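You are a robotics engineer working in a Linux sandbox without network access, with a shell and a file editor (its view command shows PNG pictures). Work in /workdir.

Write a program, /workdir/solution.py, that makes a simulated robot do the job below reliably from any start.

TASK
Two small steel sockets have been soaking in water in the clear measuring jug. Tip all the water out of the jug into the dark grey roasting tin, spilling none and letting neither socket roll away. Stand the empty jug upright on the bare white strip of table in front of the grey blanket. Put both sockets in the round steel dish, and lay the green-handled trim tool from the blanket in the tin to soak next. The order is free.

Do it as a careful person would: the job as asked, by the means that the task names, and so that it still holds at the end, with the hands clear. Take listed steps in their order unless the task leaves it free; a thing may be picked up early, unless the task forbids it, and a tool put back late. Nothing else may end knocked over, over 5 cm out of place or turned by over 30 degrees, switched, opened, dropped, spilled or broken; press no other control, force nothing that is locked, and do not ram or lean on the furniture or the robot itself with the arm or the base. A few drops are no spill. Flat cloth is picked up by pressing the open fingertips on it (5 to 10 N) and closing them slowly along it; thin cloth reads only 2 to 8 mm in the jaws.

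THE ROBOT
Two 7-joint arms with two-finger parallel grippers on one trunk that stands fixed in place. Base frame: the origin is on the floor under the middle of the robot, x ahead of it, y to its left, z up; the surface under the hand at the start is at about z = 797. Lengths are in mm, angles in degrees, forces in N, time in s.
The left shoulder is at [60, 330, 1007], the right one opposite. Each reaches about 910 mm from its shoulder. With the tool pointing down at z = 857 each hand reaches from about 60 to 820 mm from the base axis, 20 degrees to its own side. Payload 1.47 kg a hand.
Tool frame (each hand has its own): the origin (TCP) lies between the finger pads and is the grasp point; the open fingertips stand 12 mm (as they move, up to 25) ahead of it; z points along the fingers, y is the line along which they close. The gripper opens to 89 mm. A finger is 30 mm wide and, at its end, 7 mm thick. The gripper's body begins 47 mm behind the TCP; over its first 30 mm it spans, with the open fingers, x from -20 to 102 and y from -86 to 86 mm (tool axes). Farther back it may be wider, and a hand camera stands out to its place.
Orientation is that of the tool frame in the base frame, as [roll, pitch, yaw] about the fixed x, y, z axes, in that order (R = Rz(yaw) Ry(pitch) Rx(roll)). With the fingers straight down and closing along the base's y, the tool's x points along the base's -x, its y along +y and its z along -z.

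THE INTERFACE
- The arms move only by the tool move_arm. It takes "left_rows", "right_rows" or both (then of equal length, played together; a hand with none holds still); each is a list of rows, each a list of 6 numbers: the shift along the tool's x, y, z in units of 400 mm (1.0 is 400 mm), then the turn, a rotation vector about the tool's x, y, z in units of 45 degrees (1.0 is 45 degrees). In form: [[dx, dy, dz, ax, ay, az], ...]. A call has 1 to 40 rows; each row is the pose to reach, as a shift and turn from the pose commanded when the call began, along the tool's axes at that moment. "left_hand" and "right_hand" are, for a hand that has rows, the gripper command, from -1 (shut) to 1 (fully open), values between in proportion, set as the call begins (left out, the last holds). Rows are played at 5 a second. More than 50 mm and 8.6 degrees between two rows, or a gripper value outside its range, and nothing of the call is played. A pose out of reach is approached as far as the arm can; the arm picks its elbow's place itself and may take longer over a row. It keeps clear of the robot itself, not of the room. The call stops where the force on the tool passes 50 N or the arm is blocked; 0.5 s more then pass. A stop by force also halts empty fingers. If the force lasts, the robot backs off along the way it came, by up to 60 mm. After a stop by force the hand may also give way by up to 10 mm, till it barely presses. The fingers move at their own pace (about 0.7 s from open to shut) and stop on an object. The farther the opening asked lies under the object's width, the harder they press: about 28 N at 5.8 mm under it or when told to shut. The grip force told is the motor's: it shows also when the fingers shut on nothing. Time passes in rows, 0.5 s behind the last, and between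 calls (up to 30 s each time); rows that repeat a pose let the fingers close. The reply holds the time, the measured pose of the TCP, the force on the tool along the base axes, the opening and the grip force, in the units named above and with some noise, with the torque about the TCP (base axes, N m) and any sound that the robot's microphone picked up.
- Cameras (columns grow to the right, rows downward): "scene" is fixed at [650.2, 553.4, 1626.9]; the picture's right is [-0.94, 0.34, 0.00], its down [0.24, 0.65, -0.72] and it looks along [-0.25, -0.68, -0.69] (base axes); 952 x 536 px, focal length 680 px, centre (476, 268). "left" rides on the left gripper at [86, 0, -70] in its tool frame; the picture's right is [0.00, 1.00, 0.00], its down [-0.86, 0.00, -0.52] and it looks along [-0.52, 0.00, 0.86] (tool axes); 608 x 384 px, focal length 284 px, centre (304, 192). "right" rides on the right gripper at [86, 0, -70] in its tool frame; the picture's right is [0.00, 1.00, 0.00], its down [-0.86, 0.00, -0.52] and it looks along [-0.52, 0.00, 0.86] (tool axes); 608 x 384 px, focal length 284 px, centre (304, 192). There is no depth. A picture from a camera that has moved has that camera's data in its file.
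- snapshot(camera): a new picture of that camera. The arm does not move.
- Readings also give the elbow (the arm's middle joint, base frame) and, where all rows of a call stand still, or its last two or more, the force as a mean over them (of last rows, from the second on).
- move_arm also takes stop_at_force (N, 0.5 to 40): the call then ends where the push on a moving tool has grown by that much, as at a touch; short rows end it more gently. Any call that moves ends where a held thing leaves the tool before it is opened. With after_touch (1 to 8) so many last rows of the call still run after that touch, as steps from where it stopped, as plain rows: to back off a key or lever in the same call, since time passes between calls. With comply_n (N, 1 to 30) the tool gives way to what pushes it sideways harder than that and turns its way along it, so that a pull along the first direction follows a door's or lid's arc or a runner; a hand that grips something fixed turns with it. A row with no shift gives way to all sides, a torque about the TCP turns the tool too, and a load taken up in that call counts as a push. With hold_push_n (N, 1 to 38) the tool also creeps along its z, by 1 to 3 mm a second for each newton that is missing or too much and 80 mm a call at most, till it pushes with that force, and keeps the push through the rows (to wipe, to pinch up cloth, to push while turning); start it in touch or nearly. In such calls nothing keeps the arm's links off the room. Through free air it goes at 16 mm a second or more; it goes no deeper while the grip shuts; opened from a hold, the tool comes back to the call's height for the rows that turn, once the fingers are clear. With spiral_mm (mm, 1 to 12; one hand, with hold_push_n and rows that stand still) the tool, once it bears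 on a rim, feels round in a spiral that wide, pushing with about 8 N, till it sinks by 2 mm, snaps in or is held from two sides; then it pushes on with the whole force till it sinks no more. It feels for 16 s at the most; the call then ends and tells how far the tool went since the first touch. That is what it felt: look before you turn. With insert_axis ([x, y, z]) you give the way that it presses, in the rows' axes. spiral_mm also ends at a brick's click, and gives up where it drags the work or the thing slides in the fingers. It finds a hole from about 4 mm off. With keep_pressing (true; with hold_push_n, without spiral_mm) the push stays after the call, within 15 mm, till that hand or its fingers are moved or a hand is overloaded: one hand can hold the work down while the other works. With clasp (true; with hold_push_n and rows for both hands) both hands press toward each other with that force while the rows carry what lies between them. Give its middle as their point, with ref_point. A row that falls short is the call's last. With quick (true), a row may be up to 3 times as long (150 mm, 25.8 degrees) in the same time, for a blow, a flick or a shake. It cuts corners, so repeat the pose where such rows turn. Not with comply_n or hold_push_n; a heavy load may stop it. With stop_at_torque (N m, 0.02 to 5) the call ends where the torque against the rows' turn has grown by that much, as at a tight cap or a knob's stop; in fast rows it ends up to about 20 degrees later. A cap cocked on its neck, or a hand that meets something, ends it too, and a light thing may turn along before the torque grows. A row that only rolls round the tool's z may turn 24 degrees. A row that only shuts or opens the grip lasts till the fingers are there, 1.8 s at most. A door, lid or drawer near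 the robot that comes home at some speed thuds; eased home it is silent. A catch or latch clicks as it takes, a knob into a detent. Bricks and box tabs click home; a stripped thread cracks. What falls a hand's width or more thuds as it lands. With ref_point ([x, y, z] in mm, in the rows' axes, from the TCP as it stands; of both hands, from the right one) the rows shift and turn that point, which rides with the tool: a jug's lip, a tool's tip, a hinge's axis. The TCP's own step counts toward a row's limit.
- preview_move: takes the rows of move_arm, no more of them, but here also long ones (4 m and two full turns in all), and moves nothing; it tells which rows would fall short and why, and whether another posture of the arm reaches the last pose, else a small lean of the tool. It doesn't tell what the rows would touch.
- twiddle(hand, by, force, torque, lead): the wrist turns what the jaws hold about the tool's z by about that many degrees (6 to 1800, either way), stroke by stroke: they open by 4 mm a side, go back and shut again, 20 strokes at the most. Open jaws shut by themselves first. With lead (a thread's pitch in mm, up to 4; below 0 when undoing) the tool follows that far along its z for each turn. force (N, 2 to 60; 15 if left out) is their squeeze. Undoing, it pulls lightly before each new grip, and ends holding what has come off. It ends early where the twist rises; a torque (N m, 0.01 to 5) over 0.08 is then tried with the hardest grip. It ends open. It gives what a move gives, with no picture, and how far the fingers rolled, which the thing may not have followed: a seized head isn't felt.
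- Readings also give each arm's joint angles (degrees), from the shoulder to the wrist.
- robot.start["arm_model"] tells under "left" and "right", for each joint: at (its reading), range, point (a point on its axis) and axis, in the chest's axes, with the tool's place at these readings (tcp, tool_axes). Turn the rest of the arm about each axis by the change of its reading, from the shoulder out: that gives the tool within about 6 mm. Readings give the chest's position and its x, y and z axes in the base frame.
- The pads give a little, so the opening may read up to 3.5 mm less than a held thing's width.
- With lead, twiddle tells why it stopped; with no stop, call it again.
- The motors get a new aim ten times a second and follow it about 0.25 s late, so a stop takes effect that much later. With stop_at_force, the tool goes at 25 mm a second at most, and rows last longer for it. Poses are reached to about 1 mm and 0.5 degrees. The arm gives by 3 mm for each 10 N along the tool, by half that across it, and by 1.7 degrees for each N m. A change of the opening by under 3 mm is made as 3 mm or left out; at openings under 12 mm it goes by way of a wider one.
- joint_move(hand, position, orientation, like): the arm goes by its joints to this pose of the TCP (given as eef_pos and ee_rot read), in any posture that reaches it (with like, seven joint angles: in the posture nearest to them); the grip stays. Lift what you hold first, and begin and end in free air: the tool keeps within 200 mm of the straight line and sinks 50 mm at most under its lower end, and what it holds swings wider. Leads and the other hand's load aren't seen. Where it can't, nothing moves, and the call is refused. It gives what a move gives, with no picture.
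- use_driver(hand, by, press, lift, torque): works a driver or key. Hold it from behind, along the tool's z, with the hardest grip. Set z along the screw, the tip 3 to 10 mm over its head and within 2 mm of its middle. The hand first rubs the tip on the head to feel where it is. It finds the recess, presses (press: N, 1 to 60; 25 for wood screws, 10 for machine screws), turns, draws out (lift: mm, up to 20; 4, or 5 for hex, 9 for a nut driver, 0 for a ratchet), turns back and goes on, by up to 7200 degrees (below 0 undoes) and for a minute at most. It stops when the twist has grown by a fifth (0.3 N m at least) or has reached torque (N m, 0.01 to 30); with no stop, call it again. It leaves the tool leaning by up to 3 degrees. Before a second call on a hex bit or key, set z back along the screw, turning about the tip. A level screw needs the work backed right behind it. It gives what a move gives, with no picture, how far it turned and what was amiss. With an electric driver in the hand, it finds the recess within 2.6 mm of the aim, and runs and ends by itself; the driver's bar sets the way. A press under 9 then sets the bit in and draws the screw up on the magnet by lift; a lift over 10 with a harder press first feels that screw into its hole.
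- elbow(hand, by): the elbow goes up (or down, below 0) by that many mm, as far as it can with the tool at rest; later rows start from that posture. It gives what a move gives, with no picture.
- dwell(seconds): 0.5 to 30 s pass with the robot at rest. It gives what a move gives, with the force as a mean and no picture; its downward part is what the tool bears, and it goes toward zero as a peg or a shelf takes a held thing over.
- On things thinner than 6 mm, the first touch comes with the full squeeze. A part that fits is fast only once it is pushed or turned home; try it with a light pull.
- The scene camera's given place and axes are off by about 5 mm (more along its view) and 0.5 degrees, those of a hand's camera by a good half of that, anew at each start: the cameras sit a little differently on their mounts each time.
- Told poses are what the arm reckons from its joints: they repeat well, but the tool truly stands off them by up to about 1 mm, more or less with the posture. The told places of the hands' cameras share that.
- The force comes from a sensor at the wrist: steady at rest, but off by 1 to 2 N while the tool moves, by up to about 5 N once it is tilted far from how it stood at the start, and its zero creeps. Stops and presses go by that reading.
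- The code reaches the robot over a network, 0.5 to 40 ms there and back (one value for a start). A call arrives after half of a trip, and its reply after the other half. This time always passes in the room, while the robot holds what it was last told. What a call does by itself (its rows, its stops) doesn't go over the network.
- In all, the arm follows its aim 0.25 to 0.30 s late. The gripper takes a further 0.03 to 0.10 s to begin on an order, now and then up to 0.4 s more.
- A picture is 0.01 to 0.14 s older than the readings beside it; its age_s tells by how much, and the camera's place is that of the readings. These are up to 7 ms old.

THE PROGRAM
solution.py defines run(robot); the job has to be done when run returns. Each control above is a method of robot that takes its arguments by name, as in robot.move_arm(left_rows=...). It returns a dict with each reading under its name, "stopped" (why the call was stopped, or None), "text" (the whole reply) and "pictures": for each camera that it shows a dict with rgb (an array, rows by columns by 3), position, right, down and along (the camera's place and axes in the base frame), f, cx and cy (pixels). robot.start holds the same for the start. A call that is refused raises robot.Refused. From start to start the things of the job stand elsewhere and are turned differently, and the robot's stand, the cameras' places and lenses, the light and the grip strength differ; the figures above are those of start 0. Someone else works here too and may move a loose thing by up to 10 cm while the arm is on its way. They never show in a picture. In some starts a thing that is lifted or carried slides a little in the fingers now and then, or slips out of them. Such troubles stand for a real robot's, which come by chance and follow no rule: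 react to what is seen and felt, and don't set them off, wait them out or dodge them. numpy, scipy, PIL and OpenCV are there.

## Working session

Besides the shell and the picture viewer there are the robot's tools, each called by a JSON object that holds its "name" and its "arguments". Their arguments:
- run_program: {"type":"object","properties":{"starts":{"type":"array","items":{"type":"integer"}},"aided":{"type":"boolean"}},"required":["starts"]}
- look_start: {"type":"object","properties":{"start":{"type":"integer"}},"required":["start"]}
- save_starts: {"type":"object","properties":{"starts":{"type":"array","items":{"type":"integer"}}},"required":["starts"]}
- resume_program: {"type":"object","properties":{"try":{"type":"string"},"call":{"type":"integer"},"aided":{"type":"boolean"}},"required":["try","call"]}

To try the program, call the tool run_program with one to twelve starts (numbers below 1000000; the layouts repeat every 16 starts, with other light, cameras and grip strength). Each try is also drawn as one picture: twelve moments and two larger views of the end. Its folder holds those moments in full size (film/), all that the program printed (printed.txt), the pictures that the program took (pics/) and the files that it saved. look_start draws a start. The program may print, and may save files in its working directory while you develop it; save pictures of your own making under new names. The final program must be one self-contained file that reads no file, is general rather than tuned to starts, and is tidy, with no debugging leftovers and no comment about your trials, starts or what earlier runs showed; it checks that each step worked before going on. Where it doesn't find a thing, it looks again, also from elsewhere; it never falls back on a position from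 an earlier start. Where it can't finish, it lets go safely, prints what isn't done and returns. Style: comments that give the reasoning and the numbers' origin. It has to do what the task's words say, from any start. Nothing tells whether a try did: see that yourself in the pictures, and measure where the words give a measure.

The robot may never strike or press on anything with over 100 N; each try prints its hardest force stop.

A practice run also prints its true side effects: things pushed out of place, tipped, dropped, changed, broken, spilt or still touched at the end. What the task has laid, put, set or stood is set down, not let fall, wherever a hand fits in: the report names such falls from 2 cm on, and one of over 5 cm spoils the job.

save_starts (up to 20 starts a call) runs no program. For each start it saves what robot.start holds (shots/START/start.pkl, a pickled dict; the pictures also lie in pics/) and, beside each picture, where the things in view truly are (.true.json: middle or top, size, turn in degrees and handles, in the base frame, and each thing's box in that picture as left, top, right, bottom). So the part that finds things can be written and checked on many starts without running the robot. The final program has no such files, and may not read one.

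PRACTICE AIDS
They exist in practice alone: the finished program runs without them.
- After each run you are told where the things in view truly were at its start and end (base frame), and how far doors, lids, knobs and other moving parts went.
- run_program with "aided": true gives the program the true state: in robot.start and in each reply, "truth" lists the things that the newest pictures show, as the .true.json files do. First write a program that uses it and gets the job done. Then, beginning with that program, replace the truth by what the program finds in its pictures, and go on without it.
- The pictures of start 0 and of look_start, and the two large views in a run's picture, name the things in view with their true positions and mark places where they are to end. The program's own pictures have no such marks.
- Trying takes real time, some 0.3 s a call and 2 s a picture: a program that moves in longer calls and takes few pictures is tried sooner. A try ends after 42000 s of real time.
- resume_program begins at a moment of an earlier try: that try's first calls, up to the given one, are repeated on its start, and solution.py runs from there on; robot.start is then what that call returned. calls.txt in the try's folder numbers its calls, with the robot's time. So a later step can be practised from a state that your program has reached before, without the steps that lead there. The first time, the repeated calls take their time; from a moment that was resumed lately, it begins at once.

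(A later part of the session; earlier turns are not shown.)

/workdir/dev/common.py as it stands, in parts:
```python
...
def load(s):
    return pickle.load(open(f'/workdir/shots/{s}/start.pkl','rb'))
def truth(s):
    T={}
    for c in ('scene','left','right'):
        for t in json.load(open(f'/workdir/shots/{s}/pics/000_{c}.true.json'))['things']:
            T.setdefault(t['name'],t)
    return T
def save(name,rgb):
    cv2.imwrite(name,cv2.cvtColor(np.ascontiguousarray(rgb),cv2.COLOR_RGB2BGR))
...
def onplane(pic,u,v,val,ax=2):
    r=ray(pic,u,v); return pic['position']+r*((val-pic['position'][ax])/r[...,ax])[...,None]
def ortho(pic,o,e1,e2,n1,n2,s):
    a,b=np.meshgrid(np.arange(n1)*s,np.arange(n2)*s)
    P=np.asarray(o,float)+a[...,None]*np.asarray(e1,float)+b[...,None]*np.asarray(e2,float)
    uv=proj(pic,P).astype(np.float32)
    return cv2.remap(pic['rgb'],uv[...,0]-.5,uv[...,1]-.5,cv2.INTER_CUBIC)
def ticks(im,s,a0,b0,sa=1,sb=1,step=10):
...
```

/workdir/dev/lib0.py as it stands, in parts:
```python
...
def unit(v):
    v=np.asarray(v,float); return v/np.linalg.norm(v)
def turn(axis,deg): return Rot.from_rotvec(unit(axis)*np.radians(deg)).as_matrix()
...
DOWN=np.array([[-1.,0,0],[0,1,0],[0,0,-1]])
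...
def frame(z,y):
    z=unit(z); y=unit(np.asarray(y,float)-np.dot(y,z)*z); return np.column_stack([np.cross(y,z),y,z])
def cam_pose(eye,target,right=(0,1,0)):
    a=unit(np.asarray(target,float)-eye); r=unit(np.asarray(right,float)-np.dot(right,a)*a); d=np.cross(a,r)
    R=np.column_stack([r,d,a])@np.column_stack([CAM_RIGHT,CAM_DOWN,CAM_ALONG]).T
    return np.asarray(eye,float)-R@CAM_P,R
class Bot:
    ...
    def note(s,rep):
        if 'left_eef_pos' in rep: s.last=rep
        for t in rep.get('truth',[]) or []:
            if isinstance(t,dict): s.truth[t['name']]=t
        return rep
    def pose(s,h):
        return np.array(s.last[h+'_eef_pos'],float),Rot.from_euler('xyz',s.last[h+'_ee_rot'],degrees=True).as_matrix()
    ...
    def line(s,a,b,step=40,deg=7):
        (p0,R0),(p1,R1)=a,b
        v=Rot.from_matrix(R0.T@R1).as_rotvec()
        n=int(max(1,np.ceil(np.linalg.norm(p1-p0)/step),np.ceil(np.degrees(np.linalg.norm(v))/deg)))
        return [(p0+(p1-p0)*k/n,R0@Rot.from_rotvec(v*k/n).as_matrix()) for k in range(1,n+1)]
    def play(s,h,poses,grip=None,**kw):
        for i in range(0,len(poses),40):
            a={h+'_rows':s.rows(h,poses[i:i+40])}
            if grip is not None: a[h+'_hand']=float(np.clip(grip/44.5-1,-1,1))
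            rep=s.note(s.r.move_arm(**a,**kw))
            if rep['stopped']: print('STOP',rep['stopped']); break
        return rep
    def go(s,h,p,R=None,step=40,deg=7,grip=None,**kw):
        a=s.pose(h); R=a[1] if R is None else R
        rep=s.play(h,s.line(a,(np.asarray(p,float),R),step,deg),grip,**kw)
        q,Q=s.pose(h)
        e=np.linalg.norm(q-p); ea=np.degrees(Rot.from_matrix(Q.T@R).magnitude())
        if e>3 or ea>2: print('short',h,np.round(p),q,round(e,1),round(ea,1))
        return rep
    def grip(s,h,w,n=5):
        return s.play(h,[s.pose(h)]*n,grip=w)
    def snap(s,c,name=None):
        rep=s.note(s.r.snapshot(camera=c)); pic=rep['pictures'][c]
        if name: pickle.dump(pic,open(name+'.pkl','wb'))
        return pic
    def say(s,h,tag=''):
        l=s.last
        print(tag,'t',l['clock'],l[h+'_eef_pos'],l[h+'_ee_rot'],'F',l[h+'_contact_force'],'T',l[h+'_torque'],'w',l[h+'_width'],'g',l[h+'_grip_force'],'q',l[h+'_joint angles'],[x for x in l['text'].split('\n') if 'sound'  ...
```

View /workdir/dev/a.png

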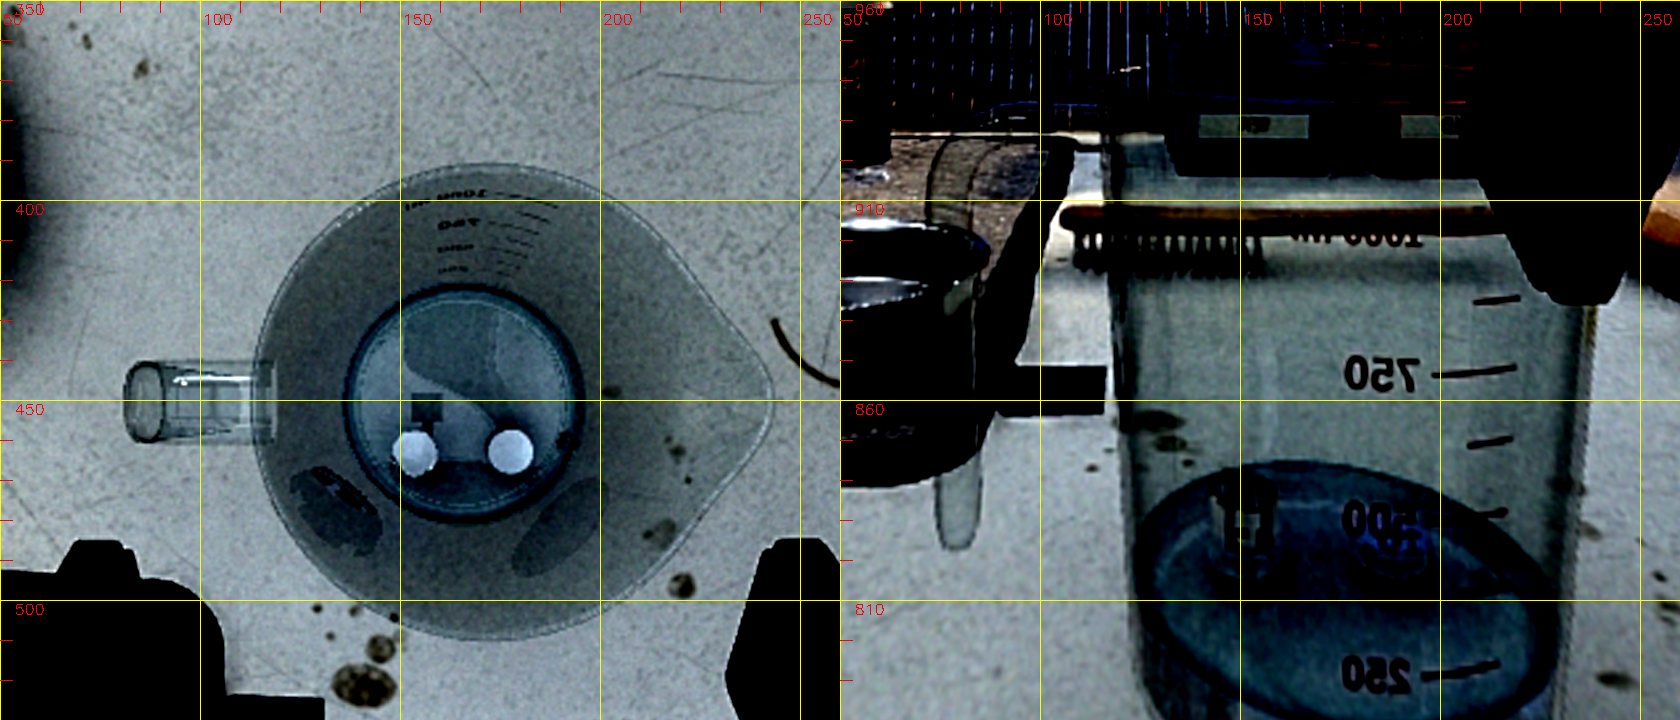

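```bash
cd /workdir/dev; cat > kin.py <<'E'
class Kin:
    def __init__(s,start,h):
        m=start['arm_model'][h]
        C=np.array(start['chest axes']).T; c=np.array(start['chest position'])
        s.at=np.array(m['at']); s.lo,s.hi=np.array(m['range']).T
        s.pt=np.array(m['point'])@C.T+c; s.ax=np.array([unit(a) for a in m['axis']])@C.T
        s.p=C@np.array(m['tcp'])+c; s.R=Rot.from_matrix(C@np.array(m['tool_axes']).T).as_matrix()
        s.K=[np.array([[0,-a[2],a[1]],[a[2],0,-a[0]],[-a[1],a[0],0]]) for a in s.ax]
    def fk(s,q):
        R=np.eye(3); t=np.zeros(3); P=[];A=[]
        for i,d in enumerate(np.radians(q-s.at)):
            P.append(R@s.pt[i]+t); A.append(R@s.ax[i])
            Q=np.eye(3)+np.sin(d)*s.K[i]+(1-np.cos(d))*s.K[i]@s.K[i]
            t=t+R@(s.pt[i]-Q@s.pt[i]); R=R@Q
        return R@s.p+t,R@s.R,np.array(P),np.array(A)
    def ik(s,p,R,q0,pref=None,it=60):
        q=np.array(q0,float)
        for k in range(it):
            a,B,P,A=s.fk(q)
            e=np.r_[(p-a)/250,Rot.from_matrix(R@B.T).as_rotvec()]
            J=np.vstack([np.cross(A,a-P).T/250,A.T])
            Ji=J.T@np.linalg.inv(J@J.T+1e-3*np.eye(6))
            dq=np.degrees(Ji@e)
            if pref is not None and k<it-10: dq+=(np.eye(7)-Ji@J)@(pref-q)*.2
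            elif np.linalg.norm(e)<1e-3: break
            q=np.clip(q+dq*min(1,20/max(np.abs(dq).max(),1e-9)),s.lo+2,s.hi-2)
        return q,np.linalg.norm(e)*250
E
cat > e2.py <<'E'
def run(robot):
    b=Bot(robot)
    b.go('right',[420,-60,1060],DOWN@turn(Z,0))
    k=Kin(robot.start,'left')
    p,R=cam_pose(np.array([220,-40,1130.]),np.array([420,-60,1110.]),right=(0,1,0))
    b.go('right',[400,-150,1050],turn(Z,90)@DOWN); b.say('right')
    p,R=cam_pose(np.array([400,120,1130.]),np.array([400,-150,1110.]),right=(1,0,0))
    print(p)
    q,e=k.ik(p,R,[-20,20,0,60,0,60,0],np.array([0,20,0,60,0,60,0.])); print(q,e)
    rep=b.note(robot.joint_move(hand='left',position=p.tolist(),orientation=Rot.from_matrix(R).as_euler('xyz',degrees=True).tolist()))
    b.say('left')
    for w in (89,35,10):
        b.grip('right',w); b.say('right'); b.snap('left',f'g{w}')
    b.grip('right',35)
    b.go('right',[400,-150,1050],DOWN); b.say('right'); b.snap('left','gs')
    print(b.pose('right'))
E
cat lib0.py kin.py e2.py > ../solution.py
```

```text
(no output)
```

{"name": "run_program", "arguments": {"starts": [0]}}

```text
start 0: the program ran to its end; ended at 21 s after 12 calls; force stops 0; side effects: none; picture: runs/003_start0/film.png
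truly, at the start (base frame, mm): measuring jug middle [450.0, 155.0, 869.0], turned -90.0 degrees; roasting tin middle [365.0, -187.0, 822.0], turned -62.0 degrees; bare table strip top [375.0, -250.0, 797.0], turned -90.0 degrees; 17 mm socket middle [470.0, 150.0, 815.0], turned -90.0 degrees; steel parts dish middle [640.0, -20.0, 821.0], turned -90.0 degrees; trim clip tool middle [686.0, -202.0, 813.0], turned -90.0 degrees
truly, at the end (base frame, mm): measuring jug middle [450.0, 155.0, 869.0], turned -90.0 degrees; roasting tin middle [365.0, -187.0, 822.0], turned -62.0 degrees; bare table strip top [375.0, -250.0, 797.0], turned -90.0 degrees; 17 mm socket middle [470.0, 150.0, 815.0], turned -90.0 degrees; steel parts dish middle [640.0, -20.0, 821.0], turned -90.0 degrees; trim clip tool middle [686.0, -202.0, 813.0], turned -90.0 degrees; flashlight middle [706.0, -148.0, 817.0], turned -58.0 degrees; 13 mm hex socket middle [757.0, -217.0, 813.0], turned 110.0 degrees; star-drive screw middle [742.0, -279.0, 806.0], turned -163.0 degrees; lockout tail cap middle [773.0, -105.0, 813.0], turned to 0.0 degrees (shut 0.0, open 90.0); hose pliers middle [722.0, -348.0, 805.0], turned -90.0 degrees; star-drive screw middle [753.0, -262.0, 806.0], turned -152.0 degrees
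truly, parts that move: lockout tail cap turns from 0 (shut) to 90 (open) degrees: 0 at the start, 0 to 0 on the way, 0 at the end
 t 5.1 [400.1, -149.4, 1048.6] [-179.8, 0.1, -89.9] F [0.1, 0.1, 0.0] T [-0.03, 0.03, 0.0] w 88.7 g 0.0 q [159.2, -99.6, -33.6, 112.5, -74.1, 145.3, -175.3] []
[ 400.           13.17288289 1159.73158338]
[ 12.00956462 -22.76260447   8.67082184 124.62295217  59.97013254
  67.39498006  90.98740202] 0.1481492176531468
 t 10.3 [400.0, 13.8, 1159.7] [179.9, 54.9, 90.0] F [1.2, 1.1, 2.0] T [0.17, 0.12, -0.22] w 88.7 g 0.0 q [9.9, -23.0, 10.3, 124.7, 60.9, 68.0, 90.4] []
 t 11.8 [399.9, -149.9, 1050.1] [-179.8, 0.2, -89.8] F [-0.3, 0.4, -0.3] T [-0.05, -0.03, 0.0] w 88.7 g 0.0 q [159.1, -99.4, -33.5, 112.3, -73.8, 145.2, -175.4] []
 t 13.8 [399.9, -149.9, 1050.1] [-179.8, 0.2, -89.8] F [0.0, 0.2, 0.2] T [-0.03, 0.01, 0.0] w 34.8 g 0.0 q [159.1, -99.4, -33.5, 112.3, -73.8, 145.2, -175.4] []
 t 15.6 [399.9, -149.9, 1050.1] [-179.8, 0.2, -89.8] F [-0.2, 0.1, 0.2] T [-0.01, -0.02, -0.01] w 10.1 g 0.0 q [159.1, -99.4, -33.5, 112.3, -73.8, 145.2, -175.4] []
 t 20.7 [399.6, -150.6, 1049.3] [-179.9, 0.1, 179.8] F [-0.3, 0.6, 0.4] T [-0.08, -0.03, 0.0] w 34.8 g 0.0 q [145.1, -88.5, -44.5, 114.0, -66.0, 130.0, -91.3] []
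(array([ 399.6, -150.6, 1049.3]), array([[-0.99999238,  0.00349369,  0.00173922],
       [ 0.00349065,  0.99999237, -0.00175141],
       [-0.00174533, -0.00174533, -0.99999695]]))
```

```bash
cd /workdir/dev; python3 -c "
from common import *
R='../runs/003_start0/'
L=lambda n:pickle.load(open(R+n+'.pkl','rb'))
s=.5
ims=[ticks(ortho(L(n),(275,-150,1250),(1,0,0),(0,0,-1),500,500,s),s,-125,200,1,-1) for n in ('g89','g35','gs')]
save('a.png',np.hstack(ims))
"
```

```text
(no output)
```

View /workdir/dev/a.png

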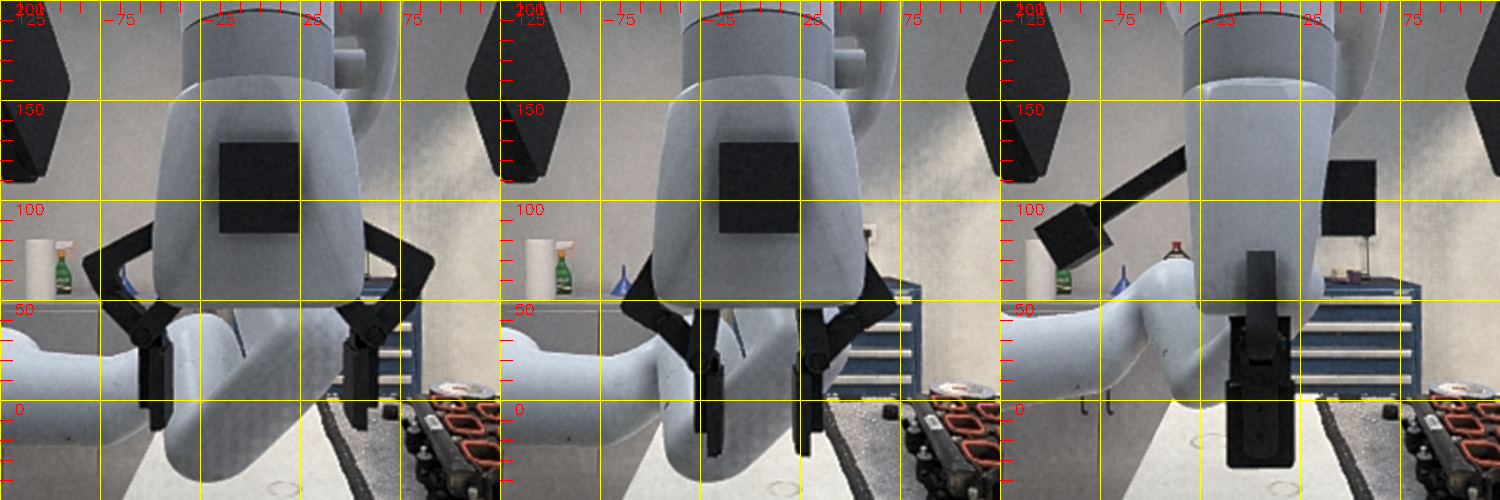

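```bash
cd /workdir/dev; cat >> kin.py <<'E'
def jmove(b,h,p,R,like=None):
    kw={} if like is None else dict(like=[float(x) for x in like])
    return b.note(b.r.joint_move(hand=h,position=[float(x) for x in p],orientation=Rot.from_matrix(R).as_euler('xyz',degrees=True).tolist(),**kw))
def tr(b,cam,names,name=None):
    b.snap(cam,name)
    for t in b.last.get('truth',[]):
        if any(n in t['name'] for n in names): print('   ',{k:v for k,v in t.items() if k not in ('size','box')})
E
cat > e3.py <<'E'
def run(robot):
    b=Bot(robot); h='right'
    b.go('left',[330,420,1150],DOWN)
    k=Kin(robot.start,h)
    ph=np.radians(35); z=np.array([0,np.cos(ph),-np.sin(ph)])
    R=frame(z,X)
    if R[2,0]<0: R=frame(z,-X)
    g=np.array([450,78,905.])
    print(R)
    pre=g-z*80
    for q0 in ([20,20,0,60,0,40,0],[20,20,0,60,0,40,170],[20,20,0,60,0,40,-170]):
        q,e=k.ik(pre,R,q0,np.array(q0,float)); print(q,e)
    R=frame(z,-X) if R[2,0]>0 and False else R
    jmove(b,h,pre,R,like=None); b.say(h)
    b.snap(h,'pre')
    b.grip(h,60,3)
    b.go(h,g,R,step=10); b.note(robot.dwell(seconds=1)); b.say(h,'at')
    b.grip(h,0,6); b.say(h,'shut'); tr(b,'scene',['jug','socket'],'s0')
    b.go(h,g+Z*30,R,step=5);b.note(robot.dwell(seconds=1)); b.say(h,'lift'); tr(b,'scene',['jug','socket'],'s1'); b.snap(h,'held')
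    b.note(robot.dwell(seconds=10)); b.say(h,'lift'); tr(b,'scene',['jug','socket'])
    b.play(h,[(g+Z*d,R) for d in (70,30,70,30,70,30,30)]); b.say(h,'shake'); tr(b,'scene',['jug','socket'],'s2')
E
cat lib0.py kin.py e3.py > ../solution.py
```

```text
(no output)
```

{"name": "run_program", "arguments": {"starts": [0], "aided": true}}

```text
start 0: the program ran to its end; ended at 29 s after 16 calls; force stops 0; side effects: jug is still touched; picture: runs/004_start0/film.png
truly, at the start (base frame, mm): measuring jug middle [450.0, 155.0, 869.0], turned -90.0 degrees; roasting tin middle [365.0, -187.0, 822.0], turned -62.0 degrees; bare table strip top [375.0, -250.0, 797.0], turned -90.0 degrees; 17 mm socket middle [470.0, 150.0, 815.0], turned -90.0 degrees; steel parts dish middle [640.0, -20.0, 821.0], turned -90.0 degrees; trim clip tool middle [686.0, -202.0, 813.0], turned -90.0 degrees
truly, at the end (base frame, mm): measuring jug middle [451.0, 147.0, 884.0], turned -91.0 degrees; roasting tin middle [365.0, -187.0, 822.0], turned -62.0 degrees; bare table strip top [375.0, -250.0, 797.0], turned -90.0 degrees; 17 mm socket middle [477.0, 171.0, 820.0], turned -90.0 degrees; steel parts dish middle [640.0, -20.0, 821.0], turned -90.0 degrees; trim clip tool middle [686.0, -202.0, 813.0], turned -90.0 degrees; flashlight middle [706.0, -148.0, 817.0], turned -58.0 degrees; wire brush middle [775.0, 210.0, 817.0], turned -86.0 degrees; lockout tail cap middle [773.0, -105.0, 813.0], turned to 0.0 degrees (shut 0.0, open 90.0); sponge middle [610.0, 430.0, 813.0]; 13 mm hex socket middle [757.0, -217.0, 813.0], turned 110.0 degrees
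truly, parts that move: lockout tail cap turns from 0 (shut) to 90 (open) degrees: 0 at the start, 0 to 0 on the way, 0 at the end
12.6, 951.3] [179.8, -55.0, 90.3] F [1.0, -0.9, 3.5] T [-0.37, 0.07, 0.11] w 88.7 g 0.1 q [27.1, 1.0, -0.5, 131.7, 76.7, 48.8, -119.4] []
at t 10.3 [450.5, 78.4, 904.9] [179.9, -55.0, 89.8] F [0.8, -1.3, 2.8] T [-0.26, 0.06, 0.1] w 60.0 g 0.1 q [26.7, 12.2, 9.2, 125.6, 85.8, 40.2, -124.6] []
shut t 12.4 [450.6, 78.4, 904.9] [179.9, -55.0, 89.9] F [1.5, -1.2, 2.8] T [-0.26, 0.09, 0.13] w 21.7 g 27.8 q [26.7, 12.2, 9.2, 125.5, 85.8, 40.2, -124.6] []
    {'name': 'measuring jug', 'centre': [450.0, 155.0, 869.0], 'yaw': -90.0, 'tilt': 0, 'foot_top_z': [797.0, 942.0], 'handles': [[451.0, 75.0, 877.0]]}
    {'name': '17 mm socket', 'centre': [470.0, 150.0, 815.0], 'yaw': -90.0, 'tilt': 0, 'foot_top_z': [801.0, 829.0]}
    {'name': '13 mm hex socket', 'centre': [757.0, -217.0, 813.0], 'yaw': 110.0, 'tilt': 0, 'foot_top_z': [800.0, 826.0]}
lift t 15.9 [450.2, 77.6, 934.7] [-179.6, -55.0, 89.5] F [1.1, -1.2, -0.7] T [-0.55, 0.1, 0.13] w 21.7 g 27.7 q [26.5, 8.6, 9.0, 125.6, 81.8, 41.3, -118.9] []
    {'name': 'measuring jug', 'centre': [450.0, 155.0, 899.0], 'yaw': -90.0, 'tilt': 0, 'foot_top_z': [826.0, 972.0], 'handles': [[450.0, 74.0, 907.0]]}
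    {'name': '17 mm socket', 'centre': [469.0, 149.0, 845.0], 'yaw': -90.0, 'tilt': 0, 'foot_top_z': [831.0, 859.0]}
    {'name': '13 mm hex socket', 'centre': [757.0, -217.0, 813.0], 'yaw': 110.0, 'tilt': 0, 'foot_top_z': [800.0, 826.0]}
lift t 26.5 [450.2, 77.6, 934.7] [-179.6, -55.0, 89.5] F [1.0, -1.0, -0.8] T [-0.55, 0.09, 0.11] w 21.7 g 28.0 q [26.5, 8.6, 9.0, 125.6, 81.8, 41.3, -118.9] []
    {'name': 'measuring jug', 'centre': [450.0, 155.0, 899.0], 'yaw': -90.0, 'tilt': 0, 'foot_top_z': [826.0, 972.0], 'handles': [[450.0, 74.0, 907.0]]}
    {'name': '17 mm socket', 'centre': [469.0, 149.0, 845.0], 'yaw': -90.0, 'tilt': 0, 'foot_top_z': [831.0, 859.0]}
    {'name': '13 mm hex socket', 'centre': [757.0, -217.0, 813.0], 'yaw': 110.0, 'tilt': 0, 'foot_top_z': [800.0, 826.0]}
shake t 28.5 [450.2, 78.2, 939.0] [179.7, -56.1, 90.5] F [1.3, -2.6, 6.2] T [-0.05, 0.09, 0.15] w 21.7 g 28.3 q [25.6, 8.4, 9.5, 125.5, 82.5, 42.3, -120.1] []
    {'name': 'measuring jug', 'centre': [451.0, 147.0, 884.0], 'yaw': -91.0, 'tilt': 16, 'foot_top_z': [790.0, 978.0], 'handles': [[450.0, 72.0, 913.0]]}
    {'name': '17 mm socket', 'centre': [477.0, 171.0, 820.0], 'yaw': -90.0, 'tilt': 16, 'foot_top_z': [804.0, 837.0]}
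    {'name': '13 mm hex socket', 'centre': [757.0, -217.0, 813.0], 'yaw': 110.0, 'tilt': 0, 'foot_top_z': [800.0, 826.0]}
```

```bash
cd /workdir/dev; python3 -c "
from common import *
R='../runs/002_start0/'
L=lambda n:pickle.load(open(R+n+'.pkl','rb'))
s=.5
a=np.radians(-62); e1=np.array([np.cos(a),np.sin(a),0]); e2=np.array([np.sin(a),-np.cos(a),0])
def st(im): return np.clip((im.astype(float)-20)*2.2,0,255).astype(np.uint8)
c=np.array([365,-187,0.])
ims=[ticks(st(ortho(L('r2'),c-200*e1-125*e2+[0,0,z],e1,e2,800,500,s)),s,-200,-125) for z in (847,800)]
a=np.radians(32); e1=np.array([np.cos(a),np.sin(a),0]); e2=np.array([np.sin(a),-np.cos(a),0])
c=np.array([686,-202,0.])
ims+=[ticks(ortho(L(n),c-200*e1-75*e2+[0,0,815],e1,e2,800,300,s),s,-200,-75) for n in ('r0','r1')]
save('a.png',np.vstack([np.hstack(ims[:2]),np.hstack(ims[2:])]))
p=load(0)['pictures']['scene']; print('pole',onplane(p,np.array(780.),np.array(322.),740.))
"
```

```text
pole [-117.75892078  -11.19015987  740.        ]
```

View /workdir/dev/a.png

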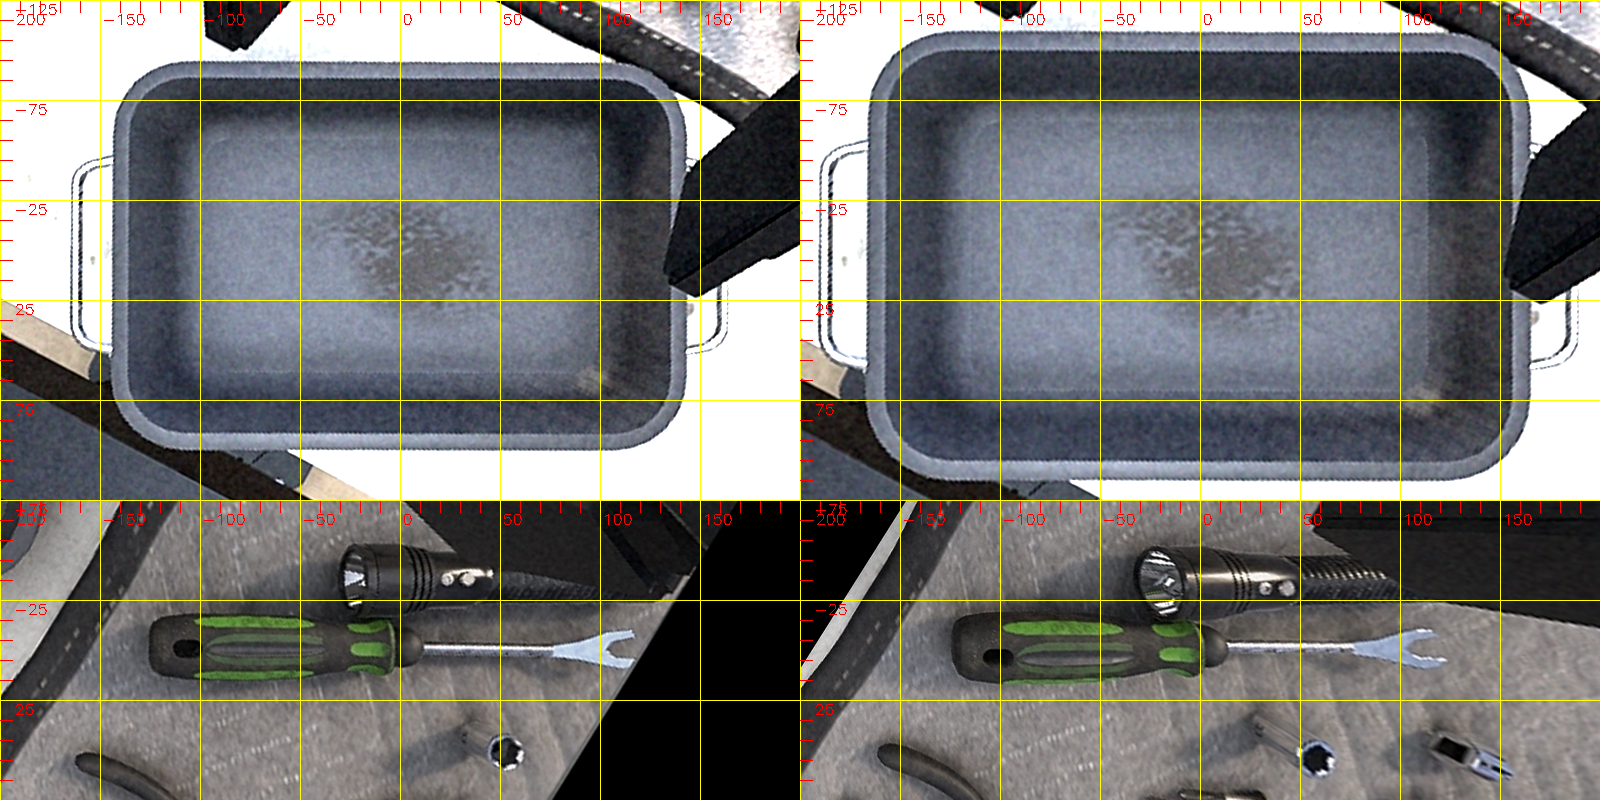

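```bash
cd /workdir/dev; cat > k1.py <<'E'
exec(open('lib0.py').read()); exec(open('kin.py').read())
from common import *
import sys
def jugpose(lip,az,th):
    s=np.array([np.cos(np.radians(az)),np.sin(np.radians(az)),0]); side=np.cross(Z,s)
    Rj=turn(side,th)@np.column_stack([s,side,Z])
    return lip-Rj@np.array([70,0,145.]),Rj
def path(J,tin,az,ph,back=15):
    # jug frame: x spout, y left of spout; approach along -y_j
    z=np.array([0,-np.cos(np.radians(ph)),-np.sin(np.radians(ph))]); Rg=frame(z,-X)
    if Rg[2,0]<0: Rg=frame(z,X)
    pg=np.array([-97,0,85.])-z*back
    keys=[]
    def add(o,Rj): keys.append((o+Rj@pg,Rj@Rg))
    R0=turn(Z,90)
    add(J-X*50,R0); add(J,R0); add(J+Z*80,R0)
    s=turn(Z,az)@X
    for th in range(0,121,10):
        low=145*np.cos(np.radians(th))-20*np.sin(np.radians(th))
        zl=797+max(low,0)+(80 if th<35 else 22)
        add(*jugpose(np.r_[tin[:2],zl]+s*40,az,th))
    out=[keys[0]]
    for a,b in zip(keys,keys[1:]): out+=Bot.line(None,a,b,30,10)
    return out
def segd(a,b,c,d):
    t=np.linspace(0,1,8)[:,None]; A=a+(b-a)*t; B=c+(d-c)*t
    return np.linalg.norm(A[:,None]-B[None],axis=2).min()
def ev(k,h,q,P):
    m=1e9;Q=[];cl=1e9
    sg=1 if h=='left' else -1
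    for p,R in P:
        q2,e=k.ik(p,R,q,it=15)
        if e>2: return -100,-100,Q
        m=min(m,(q2-k.lo).min(),(k.hi-q2).min(),60-2*np.abs(q2-q).max()); q=q2; Q.append(q)
        _,_,pt,_=k.fk(q)
        for a,b in ((pt[1],pt[3]),(pt[3],pt[4]),(pt[4],pt[6]),(pt[6],p-R[:,2]*60)):
            cl=min(cl,segd(a,b,np.array([60,-330*sg,740]),np.array([60,-330*sg,1050]))-130,segd(a,b,np.array([-118,0,740]),np.array([-118,0,1600]))-90)
        for a,b in ((pt[4],pt[6]),(pt[6],p-R[:,2]*60)):
            cl=min(cl,segd(a,b,np.array([60,330*sg,740]),np.array([60,330*sg,1030]))-130)
        cl=min(cl,min(pt[3][2],pt[4][2],pt[6][2])-797-60)
    return m,cl,Q
if __name__=='__main__':
    st=load(0); rng=np.random.default_rng(0)
    for h in ('left','right'):
        k=Kin(st,h)
        for s in (5,6,4,7):
            T=truth(s); J=np.array(T['measuring jug']['centre'])+[0,17,0]; J[2]=797; tin=np.array(T['roasting tin']['centre'])
            P0=path(J,tin,90,20)
            Qs=[]
            for i in range(40):
                q,e=k.ik(*P0[0],rng.uniform(k.lo,k.hi))
                if e<1: Qs.append(q)
            for az in ((90,60) if h=='left' else (90,120)):
                P=path(J,tin,az,20); res=[]
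                for q in Qs:
                    m,cl,Q=ev(k,h,q,P); res.append((min(m,cl),m,cl,Q))
                res.sort(key=lambda r:-r[0]); r=res[0]
                print(h,s,az,len(Qs),sum(x[0]>5 for x in res),round(r[1]),round(r[2]),np.round(r[3][0]) if r[3] else '',np.round(r[3][-1]) if r[3] else '')
E
time python3 k1.py
```

```text
left 5 90 17 0 -100 -100 [ -55.   36.  122.  173. -109.   90.  145.] [-43. -47. 114. 104. -56.  38. 170.]
left 5 60 17 0 10 -51 [ 163.   75.  -89.  153. -152.  -12. -121.] [ 162.   24.  -91.  155. -152.   67.  -51.]
left 6 90 27 0 -100 -100 [-41. 116.  71. 167. 165. 130.  79.] [-46. 116.  75. 162. 170. 120.  78.]
left 6 60 27 0 2 -99 [ 164.   24. -103.  157. -101.   38.  158.] [128.  88. -74. 115.  39. -43. 173.]
left 4 90 9 0 2 22 [  -6.  -35.   55.  170. -121.   29.  171.] [   3. -106.  121.  166.   70.   -3.  173.]
left 4 60 9 0 -100 -100 [ -89.   35.  129.  177. -127.   73.  140.] [ -62.   11.  144.  142. -118.   47.  171.]
left 7 90 19 0 2 4 [ 153.   22. -107.  157. -121.   36.  168.] [148.  95. -71. 149.  56. -26. 173.]
left 7 60 19 0 2 43 [ 11.  39.  46. 154.  53. -93. -14.] [-16.  73.  69. 146. -21. -86.  55.]
right 5 90 17 0 -100 -100 [ 12. 114.  92. 131. 173. 142.  87.] [-26. 116.  91. 176. 173. 152.  72.]
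right 5 120 17 0 -100 -100 [ 12. 114.  92. 131. 173. 142.  87.] [ -1. 116. 100. 144. 173. 138.  72.]
right 6 90 17 0 -100 -100 [ -3. 115.  89. 139. 173. 136.  85.] [ -2. 116. 102. 136. 173. 132.  72.]
right 6 120 17 0 -100 -100 [ -3. 115.  89. 139. 173. 136.  85.] [ -2. 116. 102. 136. 173. 132.  72.]
right 4 90 17 0 2 -4 [-93. -58. 173.  80. 104. -67. -47.] [ -79.  -48.  162.  112.  106.  -93. -142.]
right 4 120 17 0 -100 -100 [ 61.  63.  33.  80.  75. -89. -47.] [ 20.  -5.  40. 173.  39. -60.  -4.]
right 7 90 13 1 8 7 [115.  72. -63.  88. 158. -34. -75.] [ 124.   64.  -54.  124.  117.  -59. -142.]
right 7 120 13 1 6 6 [115.  72. -63.  88. 158. -34. -75.] [ 169.  109.  -66.  151.  154.   -5. -153.]
real	0m9.382s
user	0m9.454s
sys	0m0.072s
```

```bash
cd /workdir/dev; cat > k2.py <<'E'
exec(open('k1.py').read().split("if __name__")[0])
def path(J,tin,az,Rg,pg,thmax=120):
    keys=[]
    def add(o,Rj): keys.append((o+Rj@pg,Rj@Rg))
    R0=turn(Z,90)
    add(J-R0@Rg[:,2]*80,R0); add(J,R0); add(J+Z*80,R0)
    s=turn(Z,az)@X
    for th in range(0,thmax+1,10):
        low=145*np.cos(np.radians(th))-20*np.sin(np.radians(th))
        zl=797+max(low,0)+(80 if th<35 else 22)+max(0,th-105)*2
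        add(*jugpose(np.r_[tin[:2],zl]+s*30,az,th))
    out=[keys[0]]
    for a,b in zip(keys,keys[1:]): out+=Bot.line(None,a,b,30,10)
    return out
st=load(0); rng=np.random.default_rng(0)
def z2(ph): return np.array([np.cos(np.radians(ph)),0,-np.sin(np.radians(ph))])
opts={'10a':('left',frame(-Z,X),[-80,0,105.]),'10b':('left',frame(-Z,-X),[-80,0,105.]),'10r':('right',frame(-Z,X),[-80,0,105.]),'2':('right',frame(z2(30),-Y),[-97,0,110.]),'2b':('right',frame(z2(60),-Y),[-97,0,110.])}
for n,(h,Rg,pg) in opts.items():
        k=Kin(st,h)
        for s in (5,6,4,7,2):
            T=truth(s); J=np.array(T['measuring jug']['centre'])+[0,17,0]; J[2]=797; tin=np.array(T['roasting tin']['centre'])
            az=(T['roasting tin']['yaw'])%180
            P=path(J,tin,az,Rg,np.array(pg))
            res=[]
            for i in range(60):
                q,e=k.ik(*P[0],rng.uniform(k.lo,k.hi))
                if e<1:
                    m,cl,Q=ev(k,h,q,P); res.append((min(m,cl),m,cl,Q))
            res.sort(key=lambda r:-r[0]); r=res[0]
            print(n,s,az,len(res),sum(x[0]>5 for x in res),round(r[1]),round(r[2]),np.round(r[3][0]) if r[3] else '',np.round(r[3][-1]) if r[3] else '')
E
time python3 k2.py
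```

```text
10a 5 95.0 25 0 -100 -100 [-43.  89. 125. 123. -68. 118. -94.] [ -29.  116.   85.  129. -162.   18.  -43.]
10a 6 91.0 32 0 -100 -100 [ 131.  -51.  -75.  114.  -48.   86. -112.] [ 168.  -46.  -93.   95.  -46.   84. -100.]
10a 4 93.0 24 0 26 -42 [ -76.   42.  112.  124.  -39.   79. -128.] [ -44.   92.   53.  144. -102.  -52. -112.]
10a 7 116.0 23 0 -100 -100 [ 127.  -48.  -80.  110.  -48.   85. -122.] [ 170.  -45. -101.   87.  -44.   84.  -96.]
10a 2 88.0 32 0 -100 -100 [-16.  39.  58.  78. 148. -81.  42.] [ 14.  52.  54.  51. 140. -91.  52.]
10b 5 95.0 26 0 4 67 [ 131.   44. -118.  128.   39.   79.   -4.] [106.  34. -54. 154. 171. 125. -58.]
10b 6 91.0 32 0 -100 -100 [-156.    3. -173.  118.    0.   65.   31.] [-121.  -55. -163.   32.  -14.   94.   68.]
10b 4 93.0 32 11 24 67 [-63. -40.  67. 124.  38.  77. -12.] [-45.  32.  58. 156. 100.  93. -90.]
10b 7 116.0 31 0 -100 -100 [-124.   -1.  147.  113.    1.   66.   23.] [-117.  -47.  158.   48.   16.   87.   71.]
10b 2 88.0 27 2 8 67 [ 60.  -3. -42. 117.  -2.  65.  19.] [ 19.  35.  -6. 122. 115. 115. -64.]
10r 5 95.0 14 4 16 54 [  3.  50.  81.  83. -49.  88. -98.] [ -71.  -58.  134.  106.  -37.  127. -144.]
10r 6 91.0 16 4 20 67 [  -4.   42.   74.   86.  -40.   82. -108.] [ -92.  -34.  144.  136.  -45.  119. -118.]
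10r 4 93.0 14 6 17 44 [-103.  -47.  133.   58.   32.   87. -141.] [ -88.  -71.  145.   68.  -49.  144. -158.]
10r 7 116.0 18 2 17 67 [  13.   58.   76.   59.  -56.   96. -110.] [  40.   54.   39.  100.  -83.  161. -118.]
10r 2 88.0 7 0 -100 -100 [  39.   80.  139.   30. -131.  121. -119.] [ -13.  116.  155.  112. -105.  157. -106.]
2 5 95.0 30 8 27 48 [   3.   -2.   31.  137.   91.   46. -126.] [-46. -55.  89. 109.   1. 105. -69.]
2 6 91.0 35 7 30 124 [120. -63. -92. 140. -21.  15. -58.] [ 60. -15. -10. 136. -39. 108. -35.]
2 4 93.0 25 3 22 113 [-38.  62.  81. 129. -35.   8. -39.] [-86. -43. 139.  69. -12. 123. -46.]
2 7 116.0 30 9 36 125 [-45.  67.  83. 125. -30.  17. -50.] [-58. -26. 116. 107. -28.  94. -57.]
2 2 88.0 32 0 -100 -100 [-31.  47.  77. 120.  28.  14. -91.] [-113.  -57.  140.   44.  -12.  121.  -59.]
2b 5 95.0 27 5 29 124 [ 40.  -0.   5. 124.  34.  40. -69.] [ 35.  40.  45.  95. -42. 148.  -8.]
2b 6 91.0 29 4 27 122 [ 80.   2. -45. 121.  37.  45. -78.] [ 35.   7.  19. 133. -45. 122. -25.]
2b 4 93.0 24 8 27 72 [ 79.  16. -38. 107.  44.  47. -73.] [ 72.  59.  -1.  51. -47. 151. -44.]
2b 7 116.0 29 6 35 107 [-27.  38.  76. 106. -21.  43. -38.] [-76. -36. 140. 102. -45. 110. -49.]
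2b 2 88.0 15 0 -100 -100 [ 71.  24. -37.  96.  48.  54. -77.] [ 62.  78. -43.  22. -28. 137. -72.]
real	0m29.140s
user	0m29.284s
sys	0m0.036s
```

```bash
cd /workdir/dev; cat > e4.py <<'E'
def jugpose(lip,az,th):
    s=np.array([np.cos(np.radians(az)),np.sin(np.radians(az)),0]); side=np.cross(Z,s)
    Rj=turn(side,th)@np.column_stack([s,side,Z])
    return lip-Rj@np.array([70,0,145.]),Rj
def run(robot):
    b=Bot(robot); h='left'
    T=b.truth
    J=np.array(T['measuring jug']['centre'])+[0,17,0]; J[2]=797; tin=np.array(T['roasting tin']['centre']); az=T['roasting tin']['yaw']%180
    p,R=cam_pose(np.array([tin[0]+20,tin[1]-330,1100.]),np.r_[tin[:2],870],right=(-1,0,0))
    jmove(b,'right',p,R); b.say('right')
    k=Kin(robot.start,h)
    Rg=frame(-Z,-X); pg=np.array([-80,0,110.]); R0=turn(Z,90)
    hand=lambda o,Rj:(o+Rj@pg,Rj@Rg)
    p,R=hand(J+Z*90,R0)
    jmove(b,h,p,R,like=[20,10,-10,110,0,90,19]); b.say(h)
    b.snap(h,'pre')
    b.grip(h,75,3)
    b.go(h,*hand(J,R0),step=15); b.note(robot.dwell(seconds=1)); b.say(h,'at')
    b.grip(h,0,6); b.say(h,'shut'); tr(b,'scene',['jug','socket'],'s0')
    b.go(h,*hand(J+Z*70,R0),step=10);b.note(robot.dwell(seconds=1)); b.say(h,'lift'); tr(b,'scene',['jug','17'],'s1'); b.snap(h,'held')
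    s=turn(Z,az)@X
    for th in (30,50,60,70,80,90,100,105,110,115,120,125):
        low=145*np.cos(np.radians(th))-20*np.sin(np.radians(th))
        zl=797+max(low,0)+(75 if th<55 else 25)+max(0,th-105)*1.5
        pose=hand(*jugpose(np.r_[tin[:2],zl]+s*(40-max(0,th-90)*1.5),az,th))
        b.go(h,*pose,step=15,deg=2); b.note(robot.dwell(seconds=1)); b.say(h,f'th{th}'); tr(b,'right',['jug','17','19'],f'r{th}')
        if th in (60,90,110): b.snap(h,f'l{th}')
    p,R=b.pose(h); b.go(h,p+Z*80,R); b.go(h,*hand(J+Z*90,R0)); b.go(h,*hand(J,R0),step=5); b.grip(h,75); b.go(h,*hand(J+Z*150,R0))
    p,R=cam_pose(np.r_[tin[:2],1080],tin); jmove(b,'right',p,R); tr(b,'right',['jug','17','19'],'end')
E
cat lib0.py kin.py e4.py > ../solution.py
```

```text
(no output)
```

{"name": "run_program", "arguments": {"starts": [0], "aided": true}}

```text
start 0: the program ran to its end; ended at 75 s after 58 calls; force stops 0; side effects: none; picture: runs/005_start0/film.png
truly, at the start (base frame, mm): measuring jug middle [450.0, 155.0, 869.0], turned -90.0 degrees; roasting tin middle [365.0, -187.0, 822.0], turned -62.0 degrees; bare table strip top [375.0, -250.0, 797.0], turned -90.0 degrees; 17 mm socket middle [470.0, 150.0, 815.0], turned -90.0 degrees; steel parts dish middle [640.0, -20.0, 821.0], turned -90.0 degrees; trim clip tool middle [686.0, -202.0, 813.0], turned -90.0 degrees
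truly, at the end (base frame, mm): measuring jug middle [451.0, 152.0, 869.0], turned -90.0 degrees; roasting tin middle [365.0, -187.0, 822.0], turned -62.0 degrees; bare table strip top [375.0, -250.0, 797.0], turned -90.0 degrees; 17 mm socket middle [302.0, -114.0, 811.0], turned 45.0 degrees; steel parts dish middle [640.0, -20.0, 821.0], turned -90.0 degrees; 19 mm socket middle [349.0, -73.0, 812.0], turned 71.0 degrees; trim clip tool middle [686.0, -202.0, 813.0], turned -90.0 degrees; flashlight middle [706.0, -148.0, 817.0], turned -58.0 degrees; hose pliers middle [722.0, -348.0, 805.0], turned -90.0 degrees; 13 mm hex socket middle [757.0, -217.0, 813.0], turned 110.0 degrees; star-drive screw middle [742.0, -279.0, 806.0], turned -163.0 degrees; pliers handle middle [711.0, -366.0, 805.0], turned to -0.0 degrees (shut 0.0, open 22.0); near left captive bolt middle [642.0, -477.0, 847.0], slid to -0.0 (shut 0.0, open 10.0); star-drive screw middle [753.0, -262.0, 806.0], turned -152.0 degrees; rusty hex screw middle [749.0, -289.0, 806.0], turned -172.0 degrees; rusty hex screw middle [756.0, -298.0, 806.0], turned -171.0 degrees
truly, parts that move: near left captive bolt slides from 0 (shut) to 10 (open) mm: -0 at the start, -0 to -0 on the way, -0 at the end; near second captive bolt slides from 0 (shut) to 10 (open) mm: -0 at the start, -0 to -0 on the way, -0 at the end; swivel drive turns from -10 (shut) to 115 (open) degrees: 0 at the start, 0 to 0 on the way, 0 at the end; pliers handle turns from 0 (shut) to 22 (open) degrees: -0 at the start, -0 to -0 on the way, -0 at the end; far left captive bolt slides from 0 (shut) to 10 (open) mm: -0 at the start, -0 to -0 on the way, -0 at the end; lockout tail cap turns from 0 (shut) to 90 (open) degrees: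 0 at the start, 0 to 0 on the way, 0 at the end
5 t 54.1 [361.8, -165.9, 980.4] [76.5, -0.9, 29.3] F [1.7, 3.1, -0.3] T [0.4, 0.11, -0.54] w 50.0 g 25.5 q [30.9, 49.2, 30.0, 130.0, -13.6, -94.2, 68.0] []
    {'name': 'measuring jug', 'centre': [387.0, -210.0, 931.0], 'yaw': 121.0, 'tilt': 105, 'foot_top_z': [828.0, 1034.0], 'handles': [[373.0, -186.0, 1006.0]]}
    {'name': '17 mm socket', 'centre': [302.0, -114.0, 811.0], 'yaw': 45.0, 'tilt': 80, 'foot_top_z': [793.0, 829.0]}
    {'name': '19 mm socket', 'centre': [349.0, -73.0, 812.0], 'yaw': 71.0, 'tilt': 76, 'foot_top_z': [792.0, 832.0]}
STOP stopped in row 2 (left hand): the arm was blocked (forearm on something outside); the commanded pose is now the measured one
short left [ 346. -152.  992.] [ 364.3 -164.1  984.2] 23.0 15.8
th120 t 56.5 [364.7, -163.9, 984.3] [75.6, -1.6, 29.8] F [1.7, 2.9, -0.2] T [0.41, 0.11, -0.53] w 50.0 g 25.4 q [28.6, 50.3, 32.3, 129.7, -14.8, -94.4, 65.4] []
    {'name': 'measuring jug', 'centre': [392.0, -208.0, 935.0], 'yaw': 124.0, 'tilt': 106, 'foot_top_z': [831.0, 1040.0], 'handles': [[376.0, -184.0, 1010.0]]}
    {'name': '17 mm socket', 'centre': [302.0, -114.0, 811.0], 'yaw': 45.0, 'tilt': 80, 'foot_top_z': [793.0, 829.0]}
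    {'name': '19 mm socket', 'centre': [349.0, -73.0, 812.0], 'yaw': 71.0, 'tilt': 76, 'foot_top_z': [792.0, 832.0]}
STOP stopped in row 2 (left hand): the arm was blocked (forearm on something outside); the commanded pose is now the measured one
short left [ 344. -147.  995.] [ 367.4 -162.6  984.8] 29.7 20.8
th125 t 58.9 [366.6, -162.9, 985.3] [75.4, -1.8, 30.3] F [1.7, 3.0, -0.3] T [0.4, 0.11, -0.54] w 50.0 g 26.1 q [28.0, 50.5, 33.1, 129.7, -14.7, -94.5, 64.5] []
    {'name': 'measuring jug', 'centre': [394.0, -207.0, 936.0], 'yaw': 125.0, 'tilt': 106, 'foot_top_z': [832.0, 1041.0], 'handles': [[377.0, -183.0, 1012.0]]}
    {'name': '17 mm socket', 'centre': [302.0, -114.0, 811.0], 'yaw': 45.0, 'tilt': 80, 'foot_top_z': [793.0, 829.0]}
    {'name': '19 mm socket', 'centre': [349.0, -73.0, 812.0], 'yaw': 71.0, 'tilt': 76, 'foot_top_z': [792.0, 832.0]}
short left [ 450.   92. 1057.] [ 449.2   94.9 1054.9] 3.7 0.6
    {'name': 'measuring jug', 'centre': [451.0, 152.0, 869.0], 'yaw': -90.0, 'tilt': 0, 'foot_top_z': [797.0, 942.0], 'handles': [[451.0, 72.0, 877.0]]}
    {'name': '17 mm socket', 'centre': [302.0, -114.0, 811.0], 'yaw': 45.0, 'tilt': 80, 'foot_top_z': [793.0, 829.0]}
    {'name': '19 mm socket', 'centre': [349.0, -73.0, 812.0], 'yaw': 71.0, 'tilt': 76, 'foot_top_z': [792.0, 832.0]}
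```

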